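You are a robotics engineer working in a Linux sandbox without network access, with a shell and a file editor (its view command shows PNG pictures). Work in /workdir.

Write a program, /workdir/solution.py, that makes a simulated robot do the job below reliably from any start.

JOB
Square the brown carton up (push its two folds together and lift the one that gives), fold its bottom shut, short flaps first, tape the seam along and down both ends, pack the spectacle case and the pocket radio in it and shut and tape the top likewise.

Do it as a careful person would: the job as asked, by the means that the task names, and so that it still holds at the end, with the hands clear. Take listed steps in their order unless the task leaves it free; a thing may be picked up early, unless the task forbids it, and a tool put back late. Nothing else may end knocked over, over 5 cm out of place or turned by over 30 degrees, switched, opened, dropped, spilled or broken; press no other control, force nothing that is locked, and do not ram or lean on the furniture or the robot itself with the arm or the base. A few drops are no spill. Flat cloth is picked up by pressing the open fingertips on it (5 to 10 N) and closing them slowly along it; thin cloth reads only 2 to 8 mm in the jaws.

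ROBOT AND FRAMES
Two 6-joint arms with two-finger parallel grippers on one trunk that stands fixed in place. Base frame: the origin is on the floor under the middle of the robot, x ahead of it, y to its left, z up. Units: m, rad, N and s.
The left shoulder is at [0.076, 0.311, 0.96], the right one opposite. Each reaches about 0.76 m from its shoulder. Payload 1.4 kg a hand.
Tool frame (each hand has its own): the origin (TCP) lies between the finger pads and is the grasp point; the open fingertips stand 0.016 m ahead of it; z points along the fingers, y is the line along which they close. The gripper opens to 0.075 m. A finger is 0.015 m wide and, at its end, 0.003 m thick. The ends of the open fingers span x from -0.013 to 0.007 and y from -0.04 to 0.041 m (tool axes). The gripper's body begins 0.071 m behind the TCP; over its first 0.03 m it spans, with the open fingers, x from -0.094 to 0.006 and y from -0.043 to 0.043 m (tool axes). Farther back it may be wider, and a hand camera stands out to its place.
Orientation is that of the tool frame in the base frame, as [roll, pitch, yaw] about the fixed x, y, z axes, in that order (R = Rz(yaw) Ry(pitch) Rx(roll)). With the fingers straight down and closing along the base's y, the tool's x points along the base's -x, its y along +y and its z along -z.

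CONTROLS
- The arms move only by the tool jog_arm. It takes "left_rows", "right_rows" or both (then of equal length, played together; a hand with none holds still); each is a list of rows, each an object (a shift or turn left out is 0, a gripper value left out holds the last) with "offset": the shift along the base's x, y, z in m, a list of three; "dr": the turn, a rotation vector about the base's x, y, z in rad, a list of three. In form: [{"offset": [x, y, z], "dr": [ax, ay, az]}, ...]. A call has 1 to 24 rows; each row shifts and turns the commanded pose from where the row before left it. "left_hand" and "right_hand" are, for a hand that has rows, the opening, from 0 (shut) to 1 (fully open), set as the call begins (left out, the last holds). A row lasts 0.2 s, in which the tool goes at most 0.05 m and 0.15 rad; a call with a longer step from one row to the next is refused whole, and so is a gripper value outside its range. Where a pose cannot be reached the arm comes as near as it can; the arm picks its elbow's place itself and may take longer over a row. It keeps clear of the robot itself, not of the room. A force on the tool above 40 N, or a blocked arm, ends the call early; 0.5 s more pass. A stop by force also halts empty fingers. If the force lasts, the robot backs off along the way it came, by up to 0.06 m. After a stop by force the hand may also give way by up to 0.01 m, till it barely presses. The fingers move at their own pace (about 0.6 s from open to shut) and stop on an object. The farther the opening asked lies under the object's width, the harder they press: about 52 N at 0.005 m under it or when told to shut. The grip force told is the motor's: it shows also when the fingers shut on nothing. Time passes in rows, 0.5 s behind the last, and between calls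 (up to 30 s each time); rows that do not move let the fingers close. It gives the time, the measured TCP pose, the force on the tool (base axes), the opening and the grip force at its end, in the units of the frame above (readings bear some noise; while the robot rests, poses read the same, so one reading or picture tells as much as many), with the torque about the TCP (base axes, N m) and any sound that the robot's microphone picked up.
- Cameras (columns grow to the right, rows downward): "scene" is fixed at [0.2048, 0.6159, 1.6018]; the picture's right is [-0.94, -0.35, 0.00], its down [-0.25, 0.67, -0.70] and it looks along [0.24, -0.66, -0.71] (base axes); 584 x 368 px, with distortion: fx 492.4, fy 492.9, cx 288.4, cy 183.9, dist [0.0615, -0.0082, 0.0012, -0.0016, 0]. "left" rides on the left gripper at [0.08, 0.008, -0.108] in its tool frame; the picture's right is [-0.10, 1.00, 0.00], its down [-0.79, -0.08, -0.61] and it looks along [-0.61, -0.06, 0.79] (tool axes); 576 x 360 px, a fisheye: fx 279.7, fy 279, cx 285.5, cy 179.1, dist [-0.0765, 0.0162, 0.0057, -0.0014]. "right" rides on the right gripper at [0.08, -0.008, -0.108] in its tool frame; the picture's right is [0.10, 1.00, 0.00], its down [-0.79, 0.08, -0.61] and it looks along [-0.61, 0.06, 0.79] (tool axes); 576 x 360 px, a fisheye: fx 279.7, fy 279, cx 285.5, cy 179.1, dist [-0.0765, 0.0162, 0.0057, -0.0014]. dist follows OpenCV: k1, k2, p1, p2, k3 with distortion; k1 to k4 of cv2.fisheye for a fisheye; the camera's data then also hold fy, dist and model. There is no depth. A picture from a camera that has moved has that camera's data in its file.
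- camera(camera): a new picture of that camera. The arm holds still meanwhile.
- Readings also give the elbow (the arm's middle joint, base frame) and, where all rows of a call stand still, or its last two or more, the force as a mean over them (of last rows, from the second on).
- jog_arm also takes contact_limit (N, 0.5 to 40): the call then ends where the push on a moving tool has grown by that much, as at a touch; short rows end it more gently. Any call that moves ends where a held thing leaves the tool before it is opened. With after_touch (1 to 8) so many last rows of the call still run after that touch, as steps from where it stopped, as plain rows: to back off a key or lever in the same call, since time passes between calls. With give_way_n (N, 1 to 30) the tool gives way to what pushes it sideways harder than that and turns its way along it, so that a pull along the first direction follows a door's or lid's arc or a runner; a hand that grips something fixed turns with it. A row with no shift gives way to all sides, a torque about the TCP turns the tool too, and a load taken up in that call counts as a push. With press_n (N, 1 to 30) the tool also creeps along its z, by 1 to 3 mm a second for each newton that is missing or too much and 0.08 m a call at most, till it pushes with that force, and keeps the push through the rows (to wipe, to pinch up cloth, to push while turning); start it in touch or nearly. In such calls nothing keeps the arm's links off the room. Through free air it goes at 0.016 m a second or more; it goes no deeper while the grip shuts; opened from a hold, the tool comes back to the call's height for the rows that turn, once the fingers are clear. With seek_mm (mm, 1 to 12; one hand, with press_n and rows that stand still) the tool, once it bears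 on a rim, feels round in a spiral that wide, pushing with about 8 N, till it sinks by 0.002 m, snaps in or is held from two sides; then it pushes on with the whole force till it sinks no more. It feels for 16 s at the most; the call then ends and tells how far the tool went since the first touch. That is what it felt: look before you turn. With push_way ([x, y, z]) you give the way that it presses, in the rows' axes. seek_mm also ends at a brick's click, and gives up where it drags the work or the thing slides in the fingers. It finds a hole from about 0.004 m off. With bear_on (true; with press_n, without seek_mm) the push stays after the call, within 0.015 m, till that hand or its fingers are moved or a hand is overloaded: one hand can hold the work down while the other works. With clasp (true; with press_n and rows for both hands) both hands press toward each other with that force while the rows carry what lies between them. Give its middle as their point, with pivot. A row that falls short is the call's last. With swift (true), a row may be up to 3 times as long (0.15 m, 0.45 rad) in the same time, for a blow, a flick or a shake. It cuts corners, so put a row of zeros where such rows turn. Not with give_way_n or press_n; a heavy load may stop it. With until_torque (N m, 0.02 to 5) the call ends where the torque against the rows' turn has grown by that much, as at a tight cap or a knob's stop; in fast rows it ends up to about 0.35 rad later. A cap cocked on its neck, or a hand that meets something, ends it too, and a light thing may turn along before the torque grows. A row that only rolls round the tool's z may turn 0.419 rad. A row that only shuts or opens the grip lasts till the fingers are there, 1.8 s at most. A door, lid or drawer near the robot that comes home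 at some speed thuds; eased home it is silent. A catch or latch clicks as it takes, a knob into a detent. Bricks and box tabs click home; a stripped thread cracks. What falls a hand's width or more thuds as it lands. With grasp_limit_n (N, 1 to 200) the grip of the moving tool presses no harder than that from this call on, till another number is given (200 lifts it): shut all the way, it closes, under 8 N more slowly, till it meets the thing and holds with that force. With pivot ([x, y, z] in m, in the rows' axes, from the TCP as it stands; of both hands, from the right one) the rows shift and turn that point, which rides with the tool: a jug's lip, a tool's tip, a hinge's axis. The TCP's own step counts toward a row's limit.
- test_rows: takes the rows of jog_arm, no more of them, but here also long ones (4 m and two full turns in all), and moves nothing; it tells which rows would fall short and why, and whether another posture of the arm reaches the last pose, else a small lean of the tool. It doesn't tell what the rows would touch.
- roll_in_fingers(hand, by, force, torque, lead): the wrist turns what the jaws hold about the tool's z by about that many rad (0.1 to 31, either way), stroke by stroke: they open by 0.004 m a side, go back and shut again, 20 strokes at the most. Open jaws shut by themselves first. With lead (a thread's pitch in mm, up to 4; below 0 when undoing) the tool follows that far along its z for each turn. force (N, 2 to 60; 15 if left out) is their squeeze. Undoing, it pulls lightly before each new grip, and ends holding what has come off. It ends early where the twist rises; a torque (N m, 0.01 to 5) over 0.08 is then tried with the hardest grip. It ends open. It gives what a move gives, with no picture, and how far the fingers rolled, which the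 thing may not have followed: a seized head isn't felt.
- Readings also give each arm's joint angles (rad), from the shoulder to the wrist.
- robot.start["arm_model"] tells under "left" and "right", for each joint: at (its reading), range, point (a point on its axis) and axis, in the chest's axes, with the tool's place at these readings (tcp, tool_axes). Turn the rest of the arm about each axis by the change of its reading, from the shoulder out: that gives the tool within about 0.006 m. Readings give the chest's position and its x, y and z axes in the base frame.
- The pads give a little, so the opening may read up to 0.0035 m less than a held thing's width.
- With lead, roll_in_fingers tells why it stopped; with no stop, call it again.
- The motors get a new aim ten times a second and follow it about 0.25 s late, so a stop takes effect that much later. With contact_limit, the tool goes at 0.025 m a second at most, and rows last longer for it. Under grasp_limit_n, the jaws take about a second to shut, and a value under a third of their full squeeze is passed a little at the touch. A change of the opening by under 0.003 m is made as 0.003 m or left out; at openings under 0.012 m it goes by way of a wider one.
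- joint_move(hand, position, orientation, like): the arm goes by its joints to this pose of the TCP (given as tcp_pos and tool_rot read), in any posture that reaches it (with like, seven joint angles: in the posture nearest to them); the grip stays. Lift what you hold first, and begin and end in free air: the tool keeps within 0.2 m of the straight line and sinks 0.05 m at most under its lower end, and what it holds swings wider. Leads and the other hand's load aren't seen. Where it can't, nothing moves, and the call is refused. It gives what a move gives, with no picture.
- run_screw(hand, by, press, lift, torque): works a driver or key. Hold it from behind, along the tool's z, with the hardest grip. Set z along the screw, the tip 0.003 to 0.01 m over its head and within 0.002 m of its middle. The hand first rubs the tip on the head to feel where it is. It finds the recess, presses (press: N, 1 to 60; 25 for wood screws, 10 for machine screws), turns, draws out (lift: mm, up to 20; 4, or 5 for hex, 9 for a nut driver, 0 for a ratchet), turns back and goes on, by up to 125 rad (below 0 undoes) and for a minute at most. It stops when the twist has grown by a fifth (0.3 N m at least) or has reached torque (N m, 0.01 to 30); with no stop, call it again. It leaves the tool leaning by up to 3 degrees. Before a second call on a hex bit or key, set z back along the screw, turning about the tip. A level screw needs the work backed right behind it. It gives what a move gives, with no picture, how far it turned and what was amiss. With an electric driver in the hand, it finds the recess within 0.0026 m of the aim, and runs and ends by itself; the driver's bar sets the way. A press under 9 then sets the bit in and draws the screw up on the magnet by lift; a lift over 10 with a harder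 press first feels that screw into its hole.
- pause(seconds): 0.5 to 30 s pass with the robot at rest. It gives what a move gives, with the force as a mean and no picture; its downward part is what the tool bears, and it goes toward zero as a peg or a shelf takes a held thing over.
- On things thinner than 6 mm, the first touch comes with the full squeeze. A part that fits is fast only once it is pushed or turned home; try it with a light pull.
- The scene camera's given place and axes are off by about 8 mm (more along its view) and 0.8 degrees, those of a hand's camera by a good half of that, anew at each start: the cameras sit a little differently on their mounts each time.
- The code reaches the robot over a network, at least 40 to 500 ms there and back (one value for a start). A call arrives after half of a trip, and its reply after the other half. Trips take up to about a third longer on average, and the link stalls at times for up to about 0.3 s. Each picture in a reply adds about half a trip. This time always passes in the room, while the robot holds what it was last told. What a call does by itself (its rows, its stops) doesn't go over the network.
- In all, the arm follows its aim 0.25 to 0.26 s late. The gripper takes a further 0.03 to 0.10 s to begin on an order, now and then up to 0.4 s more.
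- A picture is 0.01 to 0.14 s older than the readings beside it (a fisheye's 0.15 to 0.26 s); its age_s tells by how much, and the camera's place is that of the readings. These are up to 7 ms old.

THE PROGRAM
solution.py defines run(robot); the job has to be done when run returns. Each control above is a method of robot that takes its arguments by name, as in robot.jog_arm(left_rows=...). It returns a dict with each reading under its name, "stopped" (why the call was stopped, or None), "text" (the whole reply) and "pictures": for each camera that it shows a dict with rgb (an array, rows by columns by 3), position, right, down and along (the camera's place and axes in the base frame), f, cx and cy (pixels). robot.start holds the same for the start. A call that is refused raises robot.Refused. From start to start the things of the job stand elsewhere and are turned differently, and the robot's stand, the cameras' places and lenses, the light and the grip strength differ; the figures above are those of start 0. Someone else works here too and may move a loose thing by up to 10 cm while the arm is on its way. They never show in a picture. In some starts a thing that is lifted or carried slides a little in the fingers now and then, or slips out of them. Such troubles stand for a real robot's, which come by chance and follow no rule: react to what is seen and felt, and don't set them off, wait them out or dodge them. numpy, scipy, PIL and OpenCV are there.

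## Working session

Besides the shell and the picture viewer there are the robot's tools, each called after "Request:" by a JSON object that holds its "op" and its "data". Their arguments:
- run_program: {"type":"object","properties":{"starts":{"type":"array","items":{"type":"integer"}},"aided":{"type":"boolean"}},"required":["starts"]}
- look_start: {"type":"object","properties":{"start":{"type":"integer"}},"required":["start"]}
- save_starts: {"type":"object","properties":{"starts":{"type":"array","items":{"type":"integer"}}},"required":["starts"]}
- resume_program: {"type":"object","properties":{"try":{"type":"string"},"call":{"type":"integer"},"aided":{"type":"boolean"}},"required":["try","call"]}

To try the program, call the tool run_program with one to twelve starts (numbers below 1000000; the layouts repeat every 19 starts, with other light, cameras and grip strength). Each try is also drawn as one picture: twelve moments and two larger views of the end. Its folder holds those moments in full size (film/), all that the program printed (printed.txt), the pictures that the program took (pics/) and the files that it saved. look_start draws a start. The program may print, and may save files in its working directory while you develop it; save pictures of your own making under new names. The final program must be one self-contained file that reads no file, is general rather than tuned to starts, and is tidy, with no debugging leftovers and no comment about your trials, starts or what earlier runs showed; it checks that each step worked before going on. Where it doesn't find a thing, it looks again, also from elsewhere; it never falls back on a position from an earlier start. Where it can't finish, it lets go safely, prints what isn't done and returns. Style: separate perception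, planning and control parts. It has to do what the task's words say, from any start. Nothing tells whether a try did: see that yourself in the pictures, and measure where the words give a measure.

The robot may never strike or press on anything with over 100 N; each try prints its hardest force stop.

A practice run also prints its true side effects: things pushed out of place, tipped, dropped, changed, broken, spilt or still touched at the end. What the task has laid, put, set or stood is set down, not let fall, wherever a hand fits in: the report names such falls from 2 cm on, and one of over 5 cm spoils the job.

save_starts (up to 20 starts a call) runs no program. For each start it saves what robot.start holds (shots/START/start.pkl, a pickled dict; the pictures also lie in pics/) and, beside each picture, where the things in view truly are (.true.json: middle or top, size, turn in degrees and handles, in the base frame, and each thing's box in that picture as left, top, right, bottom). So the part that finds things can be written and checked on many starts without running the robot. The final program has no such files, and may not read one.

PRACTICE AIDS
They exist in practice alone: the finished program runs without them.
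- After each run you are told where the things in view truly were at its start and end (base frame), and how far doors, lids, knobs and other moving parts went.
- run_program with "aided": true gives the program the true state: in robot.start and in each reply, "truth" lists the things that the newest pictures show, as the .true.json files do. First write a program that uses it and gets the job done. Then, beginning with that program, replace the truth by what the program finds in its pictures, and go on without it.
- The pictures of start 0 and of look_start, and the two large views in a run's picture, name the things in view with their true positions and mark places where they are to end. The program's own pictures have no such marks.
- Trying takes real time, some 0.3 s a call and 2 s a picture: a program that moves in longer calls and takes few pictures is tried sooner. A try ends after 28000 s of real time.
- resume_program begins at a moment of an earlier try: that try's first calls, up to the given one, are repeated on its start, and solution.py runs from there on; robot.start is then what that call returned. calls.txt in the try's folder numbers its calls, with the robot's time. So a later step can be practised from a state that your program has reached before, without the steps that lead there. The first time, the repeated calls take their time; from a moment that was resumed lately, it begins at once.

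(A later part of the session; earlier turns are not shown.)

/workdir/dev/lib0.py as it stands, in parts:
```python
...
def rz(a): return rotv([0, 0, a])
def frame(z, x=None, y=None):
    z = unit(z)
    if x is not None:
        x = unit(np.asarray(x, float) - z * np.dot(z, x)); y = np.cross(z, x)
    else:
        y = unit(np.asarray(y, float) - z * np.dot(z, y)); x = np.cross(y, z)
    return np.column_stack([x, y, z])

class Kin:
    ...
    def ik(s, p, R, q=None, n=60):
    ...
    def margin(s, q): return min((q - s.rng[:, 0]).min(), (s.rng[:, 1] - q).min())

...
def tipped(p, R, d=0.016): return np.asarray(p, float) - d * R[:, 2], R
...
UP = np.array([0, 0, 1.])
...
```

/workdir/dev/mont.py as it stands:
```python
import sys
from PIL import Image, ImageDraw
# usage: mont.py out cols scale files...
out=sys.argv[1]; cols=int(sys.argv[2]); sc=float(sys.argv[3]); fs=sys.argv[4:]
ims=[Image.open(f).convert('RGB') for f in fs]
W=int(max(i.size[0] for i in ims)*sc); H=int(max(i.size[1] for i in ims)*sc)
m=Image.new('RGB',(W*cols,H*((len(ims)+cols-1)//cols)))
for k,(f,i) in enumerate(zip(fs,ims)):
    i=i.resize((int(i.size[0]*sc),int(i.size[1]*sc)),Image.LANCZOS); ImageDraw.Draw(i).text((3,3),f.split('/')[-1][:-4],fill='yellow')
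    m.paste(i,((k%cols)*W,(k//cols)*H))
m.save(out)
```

Request:
{"op": "run_program", "data": {"starts": [11], "aided": true}}

```text
start 11: the program ran to its end; ended at 64 s after 38 calls; force stops 0; side effects: carton left is still touched; carton left top is still touched; tape gun is still touched; picture: runs/010_start11/film.png
truly, at the start (base frame, m): brown carton middle [0.494, -0.051, 0.737], turned -87.0 degrees; spectacle case middle [0.577, 0.24, 0.757], turned 114.0 degrees; brown carton inside top [0.455, -0.053, 0.813], turned -87.0 degrees; pocket radio middle [0.546, 0.316, 0.77], turned -160.0 degrees; brown carton back bottom flap middle [0.418, -0.205, 0.746], turned to 0.0 degrees (shut 90.0, open 0.0); red tape gun middle [0.56, -0.484, 0.764], turned 4.0 degrees; brown carton back wall middle [0.502, -0.201, 0.746], turned to 178.0 degrees (shut 90.0, open 0.0); brown carton back top flap middle [0.586, -0.197, 0.746], turned to 0.0 degrees (shut 90.0, open 0.0)
truly, at the end (base frame, m): brown carton middle [0.497, -0.053, 0.737], turned -87.0 degrees; spectacle case middle [0.577, 0.24, 0.757], turned 114.0 degrees; brown carton inside top [0.457, -0.055, 0.813], turned -87.0 degrees; pocket radio middle [0.546, 0.316, 0.77], turned -160.0 degrees; brown carton left top flap middle [0.575, -0.014, 0.743], turned to 0.3 degrees (shut 90.0, open 0.0); brown carton left wall middle [0.495, -0.018, 0.743], turned to 2.0 degrees (shut 90.0, open 0.0); brown carton front top flap middle [0.581, -0.049, 0.737], turned to -0.0 degrees (shut 90.0, open 0.0); red tape gun middle [0.467, -0.172, 0.985], turned -162.0 degrees; brown carton left bottom flap middle [0.415, -0.022, 0.743], turned to 0.0 degrees (shut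 90.0, open 0.0); brown carton front bottom flap middle [0.413, -0.057, 0.737], turned to 0.0 degrees (shut 90.0, open 0.0); brown carton back top flap middle [0.588, -0.199, 0.746], turned to 0.0 degrees (shut 90.0, open 0.0); brown carton back wall middle [0.504, -0.203, 0.746], turned to 178.0 degrees (shut 90.0, open 0.0); brown carton back bottom flap middle [0.42, -0.207, 0.746], turned to 0.0 degrees (shut 90.0, open 0.0); lost property tray middle [0.562, 0.277, 0.742], turned 112.0 degrees; carton leaflet middle [0.883, -0.101, 0.868], turned -109.0 degrees
truly, parts that move: brown carton back bottom flap turns from 90 (shut) to 0 (open) degrees: 0 at the start, 0 to 0 on the way, 0 at the end; brown carton back wall turns from 90 (shut) to 0 (open) degrees: 178 at the start, 178 to 178 on the way, 178 at the end; brown carton back top flap turns from 90 (shut) to 0 (open) degrees: 0 at the start, 0 to 0 on the way, 0 at the end; brown carton front top flap turns from 90 (shut) to 0 (open) degrees: 0 at the start, 0 to 0 on the way, -0 at the end; brown carton left wall turns from 90 (shut) to 0 (open) degrees: 2 at the start, 2 to 2 on the way, 2 at the end; brown carton left top flap turns from 90 (shut) to 0 (open) degrees: 0 at the start, 0 to 0.3 on the way, 0.3 at the end; brown carton front bottom flap turns from 90 (shut) to 0 (open) degrees: 0 at the start, 0 to 0 on the way, 0 at the end; brown carton left bottom flap turns from 90 (shut) to 0 (open) degrees: 0 at the start, 0 to 0 on the way, 0 at the end
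[ 32.3 -21.3  56.8] [-5.2 -7.2 -0.6] F [-4.6, 2.4, 12.3] gap 0.0747 q [ 0.52  0.96  1.44  0.04  1.32 -0.26]
pull right p [ 0.4542 -0.046   0.936 ] err [ 2.8 -7.9 11. ] [-2.6 -1.7 -0.9] F [-0.4, -2.1, 2.4] gap 0.0218 q [ 0.85  0.35  2.24 -0.7   2.3  -0.56]
[pull] t=52 c=[0.496, -0.053, 0.737] yaw=-87.0 tilt=0 ltf=0 lw=2 ftf=0 lbf=0 fbf=0 ktf=0 kw=178 kbf=0 F [-4.6, 2.4, 12.3] [-0.4, -2.1, 2.4]
raise left p [ 0.5372 -0.0061  0.761 ] err [ 32.4 -21.4  56.8] [-5.2 -7.2 -0.6] F [-4.5, 1.9, 12.3] gap 0.0747 q [ 0.52  0.96  1.44  0.04  1.32 -0.26]
raise right p [ 0.4363 -0.0097  0.9974] err [ -4.8   0.2 -27.6] [-1.1  3.7  1.1] F [-1.3, -1.3, -5.9] gap 0.0218 q [ 0.92  0.23  2.   -0.21  2.31 -0.42]
[raise] t=56 c=[0.497, -0.053, 0.737] yaw=-87.0 tilt=0 ltf=0 lw=2 ftf=-0 lbf=0 fbf=0 ktf=0 kw=178 kbf=0 F [-4.5, 1.9, 12.3] [-1.3, -1.3, -5.9]
tilt left p [ 0.5373 -0.0062  0.761 ] err [ 32.5 -21.5  56.8] [-5.2 -7.2 -0.6] F [-3.2, 2.8, 11.6] gap 0.0747 q [ 0.52  0.96  1.44  0.04  1.32 -0.26]
tilt right p [ 0.4803 -0.1518  1.0185] err [-10.9  -4.4 -36.5] [-1.8  6.6 -0.1] F [1.2, 0.7, -4.4] gap 0.0218 q [ 0.33 -0.05  2.09  0.    1.56  0.  ]
[tilt] t=61 c=[0.497, -0.053, 0.737] yaw=-87.0 tilt=0 ltf=0 lw=2 ftf=-0 lbf=0 fbf=0 ktf=0 kw=178 kbf=0 F [-3.2, 2.8, 11.6] [1.2, 0.7, -4.4]
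away left p [ 0.5374 -0.0063  0.761 ] err [ 32.6 -21.6  56.8] [-5.3 -7.2 -0.6] F [-4.2, 2.7, 11.9] gap 0.0747 q [ 0.52  0.96  1.44  0.04  1.32 -0.26]
away right p [ 0.4815 -0.1504  1.0563] err [ -9.7  -3.  -38.7] [-1.8  6.4 -0.1] F [0.7, 0.3, -4.9] gap 0.0218 q [ 0.34 -0.07  1.96  0.15  1.56  0.  ]
[away] t=63 c=[0.497, -0.053, 0.737] yaw=-87.0 tilt=0 ltf=0 lw=2 ftf=-0 lbf=0 fbf=0 ktf=0 kw=178 kbf=0 F [-4.2, 2.7, 11.9] [0.7, 0.3, -4.9]
time: 63.4
left_tcp_pos: [0.5374, -0.0063, 0.761]
left_tool_rot: [-3.116, 0.739, 2.288]
left_force: [-4.2, 2.7, 11.9]
left_ft_torque: [0.08, 0.01, 0.0]
left_finger_gap: 0.0747
left_grasp_force: 0.0
left_joint angles: [0.517, 0.96, 0.0, 1.445, 0.035, 1.321, -0.255]
left_elbow: [0.265, 0.1831, 1.111]
right_tcp_pos: [0.4815, -0.1504, 1.0563]
right_tool_rot: [3.123, 1.105, -2.811]
right_force: [0.7, 0.3, -4.9]
right_ft_torque: [0.09, -0.07, 0.02]
right_finger_gap: 0.0218
right_grasp_force: 55.1
right_joint angles: [0.335, -0.073, 0.0, 1.962, 0.148, 1.557, 0.003]
right_elbow: [0.061, -0.2999, 1.223]
right joints allow a turn about the tool's z of: [2.094, -2.094]
chest position: [-0.0003, 0.0, 0.9601]
chest axes: [[1.0, 0.0, 0.0002], [0.0, 1.0, 0.0], [-0.0002, 0.0, 1.0]]
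```

```bash
cd /workdir/runs/010_start11; head -16 printed.txt | grep -v " left p" | cut -c1-260; python3 /workdir/dev/mont.py /workdir/pics/a.png 3 1 $(ls pics/*.png | grep -v 000_ | tail -9)
```

```text
[] t=14 c=[0.494, -0.051, 0.737] yaw=-87.0 tilt=0 kw=178 kbf=0 ktf=0 F [0.1, -0.8, -0.4] [-0.7, 1.0, -2.0]
{'name': 'red tape gun', 'centre': [0.495, -0.434, 0.764], 'size': [0.307, 0.125, 0.058], 'yaw': 70.0, 'tilt': 0, 'foot_top_z': [0.735, 0.793], 'handles': [[0.479, -0.527, 0.764]]}
grasp right p [ 0.4863 -0.509   0.7602] err [0.8 0.1 4.2] [-0.1 -0.3 -0. ] F [-0.8, -0.2, 0.2] gap 0.0218 q [-0.65  1.18  0.97  1.09  1.24  1.25]
lifted right p [ 0.4809 -0.5135  0.8351] err [ -4.6  -4.4 -20.9] [-2.1  2.1  0.3] F [-3.6, 3.8, -4.9] gap 0.0218 q [-0.65  1.08  0.85  1.32  1.29  1.25]
[] t=28 c=[0.494, -0.051, 0.737] yaw=-87.0 tilt=0 kw=178 kbf=0 ktf=0 F [0.8, -0.1, -0.2] [-3.6, 3.8, -4.9]
{'name': 'red tape gun', 'centre': [0.489, -0.439, 0.835], 'size': [0.307, 0.125, 0.058], 'yaw': 71.0, 'tilt': 3, 'foot_top_z': [0.796, 0.873], 'handles': [[0.474, -0.533, 0.839]]}
over right p [ 0.486  -0.1509  1.0112] err [ -6.4  -0.1 -33.8] [0.  6.4 0.7] F [0.5, -0.4, -6.1] gap 0.0218 q [ 0.51 -0.    2.18 -0.21  1.92 -0.57]
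[] t=36 c=[0.494, -0.051, 0.737] yaw=-87.0 tilt=0 kw=178 kbf=0 ktf=0 fbf=0 lw=2 lbf=0 ftf=0 ltf=0 F [-0.1, 0.2, 0.6] [0.5, -0.4, -6.1]
{'name': 'red tape gun', 'centre': [0.49, -0.21, 0.966], 'size': [0.307, 0.125, 0.058], 'yaw': -81.0, 'tilt': 82, 'foot_top_z': [0.804, 1.127], 'handles': [[0.475, -0.14, 1.028]]} [ 0.5061 -0.2118  0.9992]
(np.True_, array([ 0.54,  0.79,  1.14,  0.54,  1.13, -0.39]), np.float64(0.0))
touch right p [ 0.4977 -0.151   0.9409] err [ 5.3 -0.2 15.9] [-0.2 -2.3 -0.3] F [-0.7, 0.6, 3.0] gap 0.0218 q [ 0.52  0.24  2.41 -0.84  1.97 -0.64]
[touch] t=47 c=[0.496, -0.053, 0.737] yaw=-87.0 tilt=0 ltf=0 lw=2 ftf=0 lbf=0 fbf=0 ktf=0 kw=178 kbf=0 F [-4.1, 2.7, 11.6] [-0.7, 0.6, 3.0]
```

View /workdir/pics/a.png

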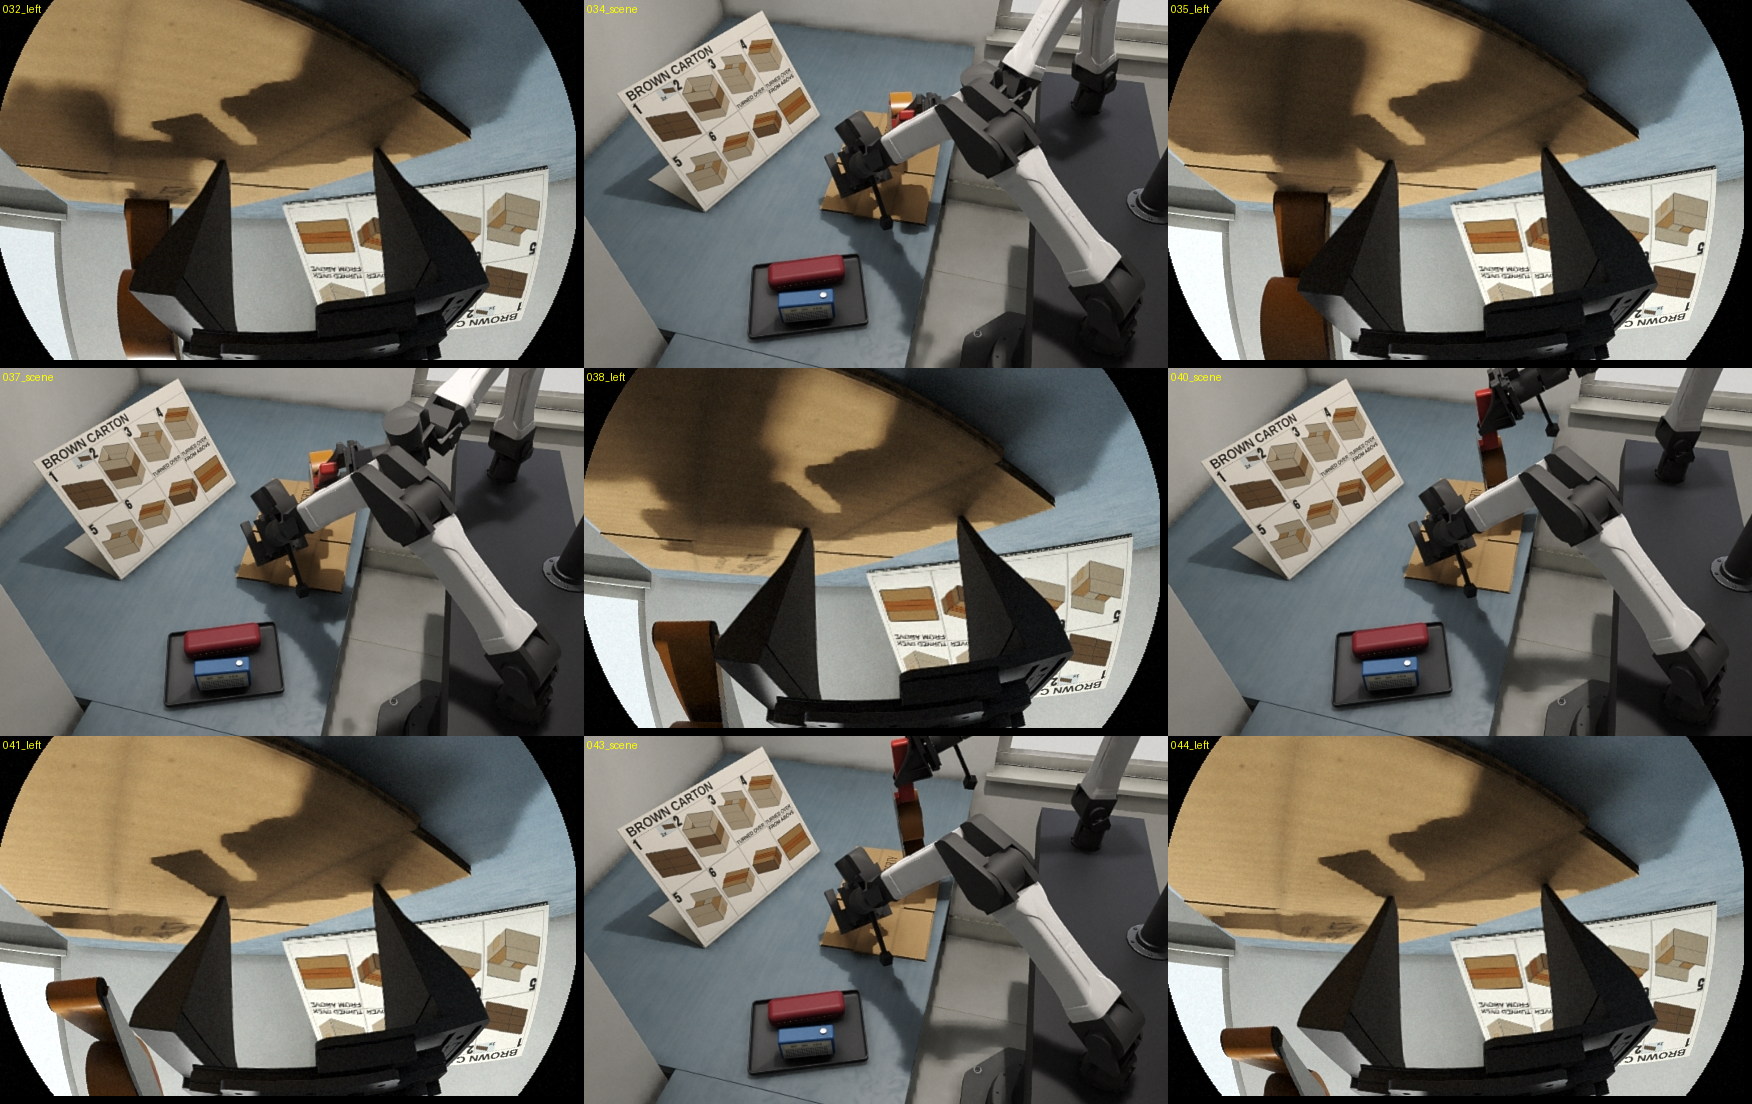

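```bash
cd /workdir/runs/010_start11; python3 - <<'EOF'
from PIL import Image
import numpy as np
f=Image.open('film.png'); print(f.size)
ims=[Image.open('pics/035_left.png').crop((40,130,280,290)),Image.open('pics/044_left.png').crop((0,150,240,310)),Image.open('pics/043_scene.png').crop((180,40,420,200)),Image.open('pics/029_left.png').crop((60,130,300,290))]
m=Image.new('RGB',(1440,960))
for k,i in enumerate(ims): m.paste(i.resize((720,480),Image.LANCZOS),((k%2)*720,(k//2)*480))
m=Image.fromarray((255*(np.array(m)/255.)**0.7).astype('uint8'));m.save('/workdir/pics/a.png')
W,H=f.size; f.crop((0,int(H*0.6),W,H)).save('/workdir/pics/b.png')
EOF
```

```text
(1280, 1000)
```

View /workdir/pics/a.png

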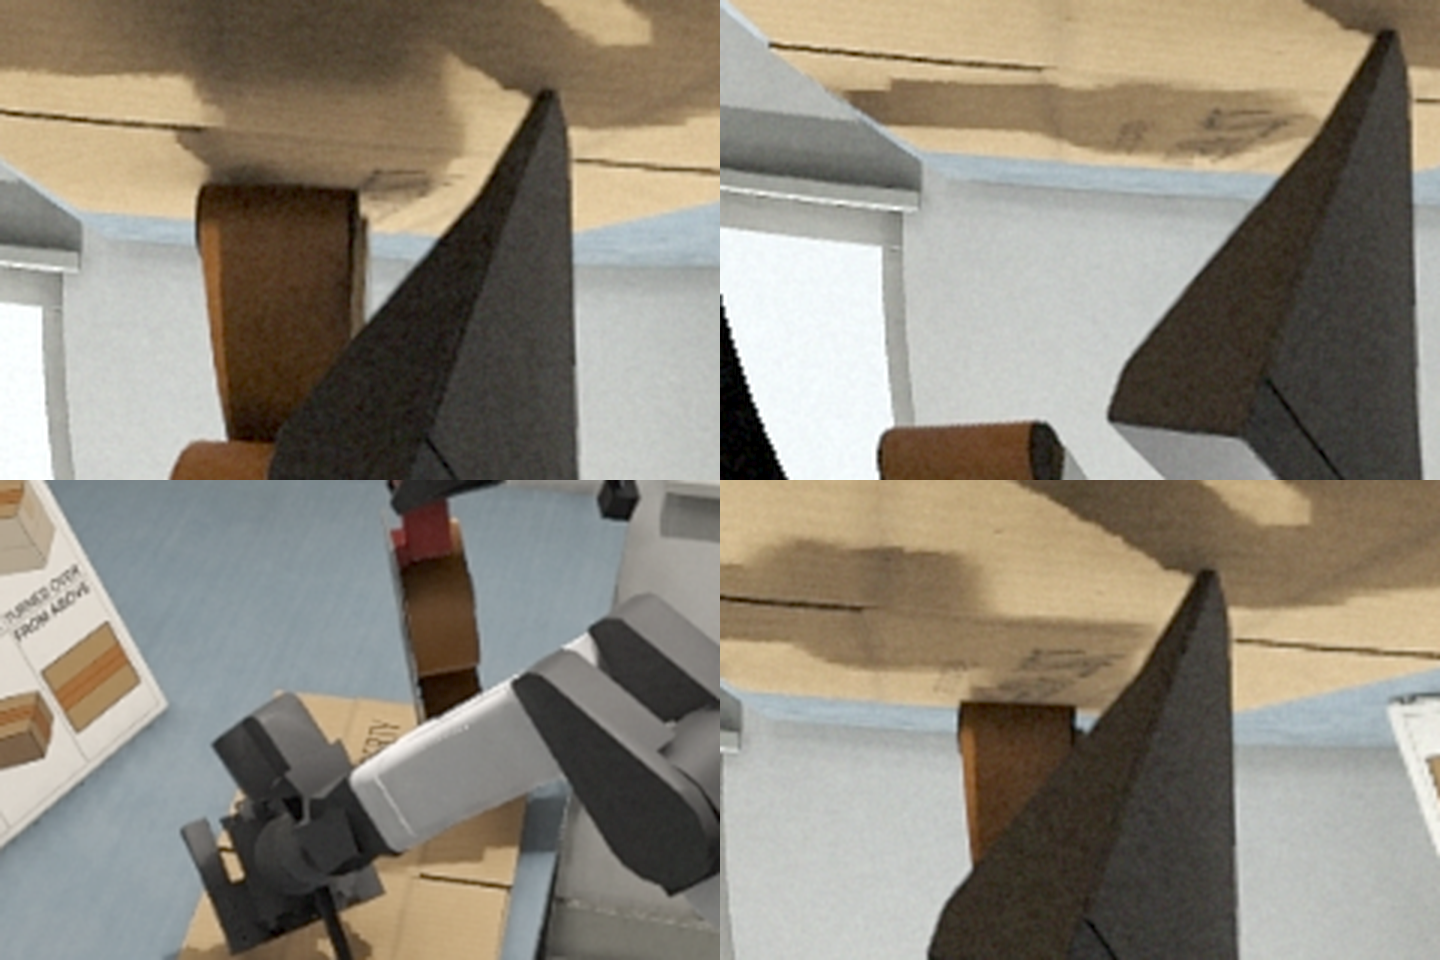

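View /workdir/pics/b.png

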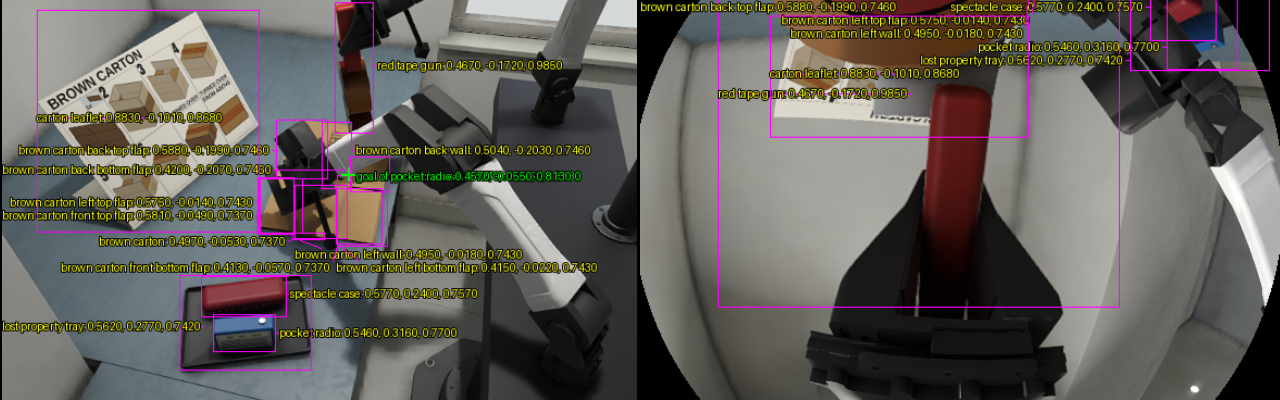

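```bash
cd /workdir/dev
cat > s2.py <<'EOF'
exec(open('lib0.py').read())
d=pickle.load(open('/workdir/shots/11/start.pkl','rb'))
kin={h:Kin(d['arm_model'][h],np.array(d['chest position'])) for h in('left','right')}
def clasp(h,C,u,phi,gam,side):
    f=np.cross(UP,u); n=u if h=='left' else -u; phi,gam=np.radians([phi,gam])
    e=np.cos(phi)*f-np.sin(phi)*UP; z=np.sin(gam)*n+np.cos(gam)*e; x=side*(n*np.cos(gam)-e*np.sin(gam))
    return tipped(C-0.113*n,frame(z,x=x))
def ev(h,c,psi,phi0,gam,side):
    u=rz(np.radians(psi))[:,0]; m=9; q=np.array([0.3,0.7,1.5,0.3,1.57,0])
    for ph,z in ((0,0.81),(0,0.87),(45,0.90),(90,0.87),(90,0.78)):
        q,e=kin[h].ik(*clasp(h,np.array([*c,z]),u,phi0+ph,gam,side),q)
        if e>1e-3: return -1
        m=min(m,kin[h].margin(q))
    return m
for h in ('left','right'):
  for side,gam in ((-1,52),(1,45)):
    for phi0 in (-20,0):
        print(h,side,gam,phi0,' | '.join(f"{c}"+' '.join(f"{ev(h,c,psi,phi0,gam,side):5.2f}" for psi in (-110,-90,-70,-55)) for c in ((0.42,-0.05),(0.42,-0.27),(0.5,-0.05),(0.5,-0.2))))
EOF
python3 s2.py
```

```text
left -1 52 -20 (0.42, -0.05)-1.00 -1.00 -1.00 -1.00 | (0.42, -0.27)-1.00 -1.00 -1.00 -1.00 | (0.5, -0.05)-1.00 -1.00 -1.00 -1.00 | (0.5, -0.2)-1.00 -1.00 -1.00 -1.00
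left -1 52 0 (0.42, -0.05)-1.00 -1.00 -1.00 -1.00 | (0.42, -0.27)-1.00 -1.00  0.07  0.26 | (0.5, -0.05)-1.00 -1.00 -1.00 -1.00 | (0.5, -0.2)-1.00 -1.00 -1.00  0.11
left 1 45 -20 (0.42, -0.05)-1.00 -1.00 -1.00 -1.00 | (0.42, -0.27)-1.00 -1.00 -1.00 -1.00 | (0.5, -0.05)-1.00 -1.00 -1.00 -1.00 | (0.5, -0.2)-1.00 -1.00 -1.00 -1.00
left 1 45 0 (0.42, -0.05)-1.00 -1.00 -1.00 -1.00 | (0.42, -0.27)-1.00 -1.00 -1.00 -1.00 | (0.5, -0.05)-1.00 -1.00 -1.00 -1.00 | (0.5, -0.2)-1.00 -1.00 -1.00 -1.00
right -1 52 -20 (0.42, -0.05)-1.00 -1.00 -1.00 -1.00 | (0.42, -0.27)-1.00 -1.00 -1.00 -1.00 | (0.5, -0.05)-1.00 -1.00 -1.00 -1.00 | (0.5, -0.2)-1.00 -1.00 -1.00 -1.00
right -1 52 0 (0.42, -0.05)-1.00 -1.00 -1.00 -1.00 | (0.42, -0.27)-1.00 -1.00 -1.00 -1.00 | (0.5, -0.05)-1.00 -1.00 -1.00 -1.00 | (0.5, -0.2)-1.00 -1.00 -1.00 -1.00
right 1 45 -20 (0.42, -0.05)-1.00 -1.00 -1.00 -1.00 | (0.42, -0.27)-1.00 -1.00 -1.00 -1.00 | (0.5, -0.05)-1.00 -1.00 -1.00 -1.00 | (0.5, -0.2)-1.00 -1.00 -1.00 -1.00
right 1 45 0 (0.42, -0.05)-1.00 -1.00 -1.00 -1.00 | (0.42, -0.27)-1.00 -1.00 -1.00 -1.00 | (0.5, -0.05)-1.00 -1.00 -1.00 -1.00 | (0.5, -0.2)-1.00 -1.00 -1.00 -1.00
```

```bash
cd /workdir; ls; ls dev runs; cat dev/lib0.py
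```

```text
dev
pics
runs
shots
solution.py
start0
dev:
e1.py
e2.py
e3.py
e4.py
lib0.py
mk.sh
mont.py
s1.py
s2.py

runs:
002_start0
003_start0
004_start11
005_start11
006_start11
007_start8
008_start11
009_start11
010_start11
import numpy as np, cv2, pickle, json
from scipy.spatial.transform import Rotation as Rot
np.set_printoptions(precision=4, suppress=True, linewidth=200)

def unit(v):
    v = np.asarray(v, float); return v / np.linalg.norm(v)
def rotv(v): return Rot.from_rotvec(np.asarray(v, float)).as_matrix()
def logr(R): return Rot.from_matrix(R).as_rotvec()
def rz(a): return rotv([0, 0, a])
def frame(z, x=None, y=None):
    z = unit(z)
    if x is not None:
        x = unit(np.asarray(x, float) - z * np.dot(z, x)); y = np.cross(z, x)
    else:
        y = unit(np.asarray(y, float) - z * np.dot(z, y)); x = np.cross(y, z)
    return np.column_stack([x, y, z])

class Kin:
    J = [0, 1, 3, 4, 5, 6]
    def __init__(s, m, chest):
        s.q0 = np.array(m['at'])[s.J]
        s.rng = np.array(m['range'])[s.J]
        s.pt = np.array(m['point'])[s.J] + chest
        s.ax = np.array([unit(m['axis'][j]) for j in s.J])
        s.p0 = np.array(m['tcp']) + chest
        u, _, vt = np.linalg.svd(np.array(m['tool_axes']).T); s.R0 = u @ vt
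        s.K = np.array([[[0, -a[2], a[1]], [a[2], 0, -a[0]], [-a[1], a[0], 0]] for a in s.ax])
        s.K2 = s.K @ s.K
    def chain(s, q):
        d = q - s.q0
        Rs = np.eye(3) + np.sin(d)[:, None, None] * s.K + (1 - np.cos(d))[:, None, None] * s.K2
        R = np.eye(3); t = np.zeros(3); P = np.empty((6, 3)); A = np.empty((6, 3))
        for i in range(6):
            P[i] = R @ s.pt[i] + t; A[i] = R @ s.ax[i]
            R = R @ Rs[i]; t = P[i] - R @ s.pt[i]
        return R @ s.p0 + t, R @ s.R0, P, A
    def ik(s, p, R, q=None, n=60):
        q = (s.q0 if q is None else q).copy()
        for _ in range(n):
            pp, RR, P, A = s.chain(q)
            e = np.r_[p - pp, 0.2 * logr(R @ RR.T)]
            if e @ e < 1e-9: break
            Jm = np.vstack([np.cross(A, pp - P).T, 0.2 * A.T])
            dq = Jm.T @ np.linalg.solve(Jm @ Jm.T + 1e-4 * np.eye(6), e)
            dq *= min(1, 0.4 / np.abs(dq).max())
            q = np.clip(q + dq, s.rng[:, 0], s.rng[:, 1])
        return q, np.linalg.norm(e)
    def margin(s, q): return min((q - s.rng[:, 0]).min(), (s.rng[:, 1] - q).min())

def project(c, P):
    P = np.atleast_2d(P) - np.asarray(c['position'])
    X = P @ np.column_stack([c['right'], c['down'], c['along']])
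    k = c['dist']
    if c['model'] == 'fisheye':
        r = np.hypot(X[:, 0], X[:, 1]) + 1e-12; th = np.arctan2(r, X[:, 2]); t2 = th * th
        d = th * (1 + t2 * (k[0] + t2 * (k[1] + t2 * (k[2] + t2 * k[3])))) / r
        x, y = X[:, 0] * d, X[:, 1] * d
    else:
        a, b = X[:, 0] / X[:, 2], X[:, 1] / X[:, 2]; r2 = a * a + b * b
        d = 1 + r2 * (k[0] + r2 * (k[1] + r2 * k[4]))
        x = a * d + 2 * k[2] * a * b + k[3] * (r2 + 2 * a * a); y = b * d + k[2] * (r2 + 2 * b * b) + 2 * k[3] * a * b
    return np.column_stack([c['f'] * x + c['cx'], c['fy'] * y + c['cy']])
def rays(c, uv):
    uv = np.atleast_2d(np.asarray(uv, float))
    K = np.array([[c['f'], 0, c['cx']], [0, c['fy'], c['cy']], [0, 0, 1.]])
    if c['model'] == 'fisheye': n = cv2.fisheye.undistortPoints(uv[:, None], K, np.array(c['dist'], float))[:, 0]
    else: n = cv2.undistortPoints(uv[:, None], K, np.array(c['dist'], float))[:, 0]
    d = np.column_stack([n, np.ones(len(n))]) @ np.array([c['right'], c['down'], c['along']])
    return d / np.linalg.norm(d, axis=1)[:, None]
def onplane(c, uv, z):
    d = rays(c, uv); p = np.asarray(c['position'])
    return p + d * ((z - p[2]) / d[:, 2])[:, None]
def topview(c, z, x0, x1, y0, y1, res=0.001):
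    xs = np.arange(x1, x0, -res); ys = np.arange(y1, y0, -res)
    X, Y = np.meshgrid(xs, ys, indexing='ij')
    uv = project(c, np.column_stack([X.ravel(), Y.ravel(), np.full(X.size, z)])).astype(np.float32).reshape(*X.shape, 2)
    return cv2.remap(np.ascontiguousarray(c['rgb']), uv[..., 0], uv[..., 1], cv2.INTER_LINEAR)

class Bot:
    def __init__(s, robot):
        s.r = robot; s.last = robot.start; st = robot.start
        s.truth = {}
        s.cmd = {}
        s.note(st)
        if 'arm_model' in st: s.kin = {h: Kin(st['arm_model'][h], np.array(st['chest position'])) for h in ('left', 'right')}
        for h in ('left', 'right'): s.cmd[h] = s.pose(h)
    def note(s, r):
        if 'left_tcp_pos' in r: s.last = r
        for t in r.get('truth', []) or []: s.truth[t['name']] = t
    def pose(s, h): return np.array(s.last[h + '_tcp_pos']), Rot.from_euler('xyz', s.last[h + '_tool_rot']).as_matrix()
    def q(s, h): return np.array(s.last[h + '_joint angles'])[Kin.J]
    def go(s, left=None, right=None, step=0.04, turn=0.12, n=None, **kw):
        T = {h: t for h, t in (('left', left), ('right', right)) if t is not None}
        D = {}
        for h, (p, R) in T.items():
            p0, R0 = s.cmd[h]
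            p = p0 if p is None else np.asarray(p, float); R = R0 if R is None else R
            T[h] = (p, R); D[h] = (p - p0, logr(R @ R0.T))
        N = n or max(1, max(int(np.ceil(max(np.linalg.norm(d) / step, np.linalg.norm(w) / turn))) for d, w in D.values()))
        done = 0
        while done < N:
            k = min(24, N - done)
            rows = {h + '_rows': [{'offset': (d / N).tolist(), 'dr': (w / N).tolist()}] * k for h, (d, w) in D.items()}
            r = s.r.jog_arm(**rows, **kw); s.note(r); done += k
            short = [k + ': ' + str(r[k]) for k in r if 'out of reach' in k]
            if r['stopped'] or short:
                print('STOP', r['stopped'], short)
                for h in T: s.cmd[h] = s.pose(h)
                return r
        for h in T: s.cmd[h] = T[h]
        return r
    def cam(s, name):
        r = s.r.camera(camera=name); s.note(r); return r['pictures'][name]
    def show(s, tag=''):
        for h in ('left', 'right'):
            p, R = s.pose(h)
            print(tag, h, 'p', p, 'err', 1000 * (p - s.cmd[h][0]).round(4), np.degrees(logr(R @ s.cmd[h][1].T)).round(1), 'F', s.last[h + '_force'], 'gap', s.last[h + '_finger_gap'], 'q', s.q(h).round(2))
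    def look(s, h, campos, target, up=(0, 0, -1), **kw):
        sg = 1 if h == 'right' else -1
        Ct = frame([-0.61, 0.06 * sg, 0.79], x=[0.10 * sg, 1, 0])
        R = frame(np.array(target, float) - campos, y=-np.array(up, float)) @ Ct.T
        p = np.array(campos) - R @ np.array([0.08, -0.008 * sg, -0.108])
        return p, R
    def ok(s, h, p, R):
        q, e = s.kin[h].ik(np.asarray(p, float), R, s.q(h)); return e < 1e-3, q.round(2), round(e, 4)
def tool(yaw=0, tilt=0, roll=0):
    """fingers tilted from straight down toward heading yaw; then rolled about the vertical sense"""
    return rz(np.radians(yaw)) @ rotv([0, -np.radians(tilt), 0]) @ rz(np.radians(roll)) @ frame([0, 0, -1], x=[-1, 0, 0])
def tell(b, tag='', cams=('scene',)):
    seen = {}
    for c in cams:
        r = b.r.camera(camera=c); b.note(r)
        for t in r.get('truth', []): seen[t['name']] = t
    o = [f"[{tag}] t={b.last['time']:.0f}"]
    c = seen.get('brown carton')
    if c: o.append(f"c={c['centre']} yaw={c['yaw']} tilt={c['tilt']}")
    for n, t in seen.items():
        if 'now' in t: o.append(''.join(w[0] if w != 'back' else 'k' for w in n.split()[2:]) + f"={t['now']:.0f}")
    print(' '.join(o), 'F', b.last['left_force'], b.last['right_force'])
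    return seen
def path(b, left=None, right=None, **kw):
    """lists of absolute poses, one a row"""
    T = {h: t for h, t in (('left', left), ('right', right)) if t is not None}
    rows = {}
    for h, L in T.items():
        p0, R0 = b.cmd[h]; rows[h] = []
        for p, R in L:
            p = np.asarray(p, float)
            rows[h].append({'offset': (p - p0).tolist(), 'dr': logr(R @ R0.T).tolist()}); p0, R0 = p, R
    N = len(next(iter(rows.values())))
    for i in range(0, N, 24):
        r = b.r.jog_arm(**{h + '_rows': v[i:i + 24] for h, v in rows.items()}, **kw); b.note(r)
        short = [k + ': ' + str(r[k]) for k in r if 'out of reach' in k]
        if r['stopped'] or short:
            print('STOP', r['stopped'], short)
            for h in T: b.cmd[h] = b.pose(h)
            return r
    for h, L in T.items(): b.cmd[h] = (np.asarray(L[-1][0], float), L[-1][1])
    return r
def tipped(p, R, d=0.016): return np.asarray(p, float) - d * R[:, 2], R
KP = np.array([80, 80, 80, 10, 10, 10.])
def forced(b, h, pose, F, at=(0, 0, 0.016)):
    """command that makes the tool rest at pose while it exerts F at the tool point at"""
    k = b.kin[h]; q, e = k.ik(np.asarray(pose[0], float), pose[1], b.q(h))
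    p, R, P, A = k.chain(q)
    tau = np.cross(A, p + R @ np.asarray(at) - P) @ np.asarray(F, float)
    p2, R2, _, _ = k.chain(q + tau / KP)
    return p2, R2
LOG = []
def logit(b):
    for h in ('left', 'right'):
        LOG.append((h, b.cmd[h], b.pose(h), b.q(h), b.last[h + '_force'], b.last[h + '_ft_torque']))
    pickle.dump(LOG, open('log.pkl', 'wb'))
UP = np.array([0, 0, 1.])
def jpath(b, h, pose, n=None, step=0.04, turn=0.12, seed=None):
    k = b.kin[h]; q0, _ = k.ik(*b.cmd[h], b.q(h)); q1, e = k.ik(np.asarray(pose[0], float), pose[1], q0 if seed is None else np.array(seed, float), n=100)
    if e > 1e-3:
        for j6 in (0, 1.5, -1.5):
            q1, e = k.ik(np.asarray(pose[0], float), pose[1], np.array([q0[0], 0.5, 1.7, 0.5, 1.57, j6]), n=100)
            if e < 1e-3: break
    if e > 1e-3: print('UNREACHABLE', h, pose[0], q1, e)
    S = [k.chain(q0 + (q1 - q0) * t)[:2] for t in np.linspace(0, 1, 21)]
    if n is None:
        n = int(np.ceil(20 * max(max(np.linalg.norm(a[0] - c[0]) / step, np.linalg.norm(logr(a[1] @ c[1].T)) / turn) for a, c in zip(S, S[1:])))) or 1
    return [k.chain(q0 + (q1 - q0) * t)[:2] for t in np.linspace(0, 1, n + 1)[1:]]
def move(b, left=None, right=None, step=0.04, turn=0.12, **kw):
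    T = {h: t for h, t in (('left', left), ('right', right)) if t is not None}
    n = max(len(jpath(b, h, t, step=step, turn=turn)) for h, t in T.items())
    return path(b, **{h: jpath(b, h, t, n) for h, t in T.items()}, **kw)
def grip(b, n=4, **kw):
    return b.go(**{h: (None, None) for h in ('left', 'right') if h + '_hand' in kw}, n=n, **kw)
def gunframe(s, al):
    al = np.radians(al); x = np.cos(al) * s - np.sin(al) * UP; z = np.cross(s, UP)
    return np.column_stack([x, np.cross(z, x), z])
def gunpose(roller, s, al, beta=20, gx=-0.075, gz=-0.008):
    G = gunframe(s, al); return roller + G @ np.array([gx - 0.141, 0.032, gz]), G @ tool(0, beta, 180)
def fetch_gun(b, head=70, beta=20, gx=-0.075):
    g = b.truth['red tape gun']; H = np.array(g['handles'][0]); G = rz(np.radians(g['yaw'])); H = H + G @ [gx + 0.094, 0, -0.008]
    R = tool(g['yaw'], 20)
    move(b, right=(H + 0.09 * UP, R), right_hand=0.7); b.go(right=(H, R), step=0.02); grip(b, right_hand=0)
    R2 = tool(head, 20); H2 = H + [0, -0.0, 0]
    b.go(right=(H + 0.01 * UP, R), n=2); b.go(right=(H2 + 0.01 * UP, R2)); b.go(right=(H2, R2), n=2); grip(b, right_hand=0.7)
    b.go(right=(H2 + 0.08 * UP, R2), step=0.02)
    tell(b); g = b.truth['red tape gun']; print(g); H = np.array(g['handles'][0]); G = rz(np.radians(g['yaw'])); H = H + G @ [gx + 0.094, 0, -0.008]
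    R3 = G @ tool(0, beta, 180)
    move(b, right=(H + 0.08 * UP, R3)); b.go(right=(H, R3), step=0.02); grip(b, right_hand=0); b.show('grasp')
    b.go(right=(H + 0.10 * UP, R3), step=0.02); b.show('lifted'); tell(b); print(b.truth['red tape gun'])
```

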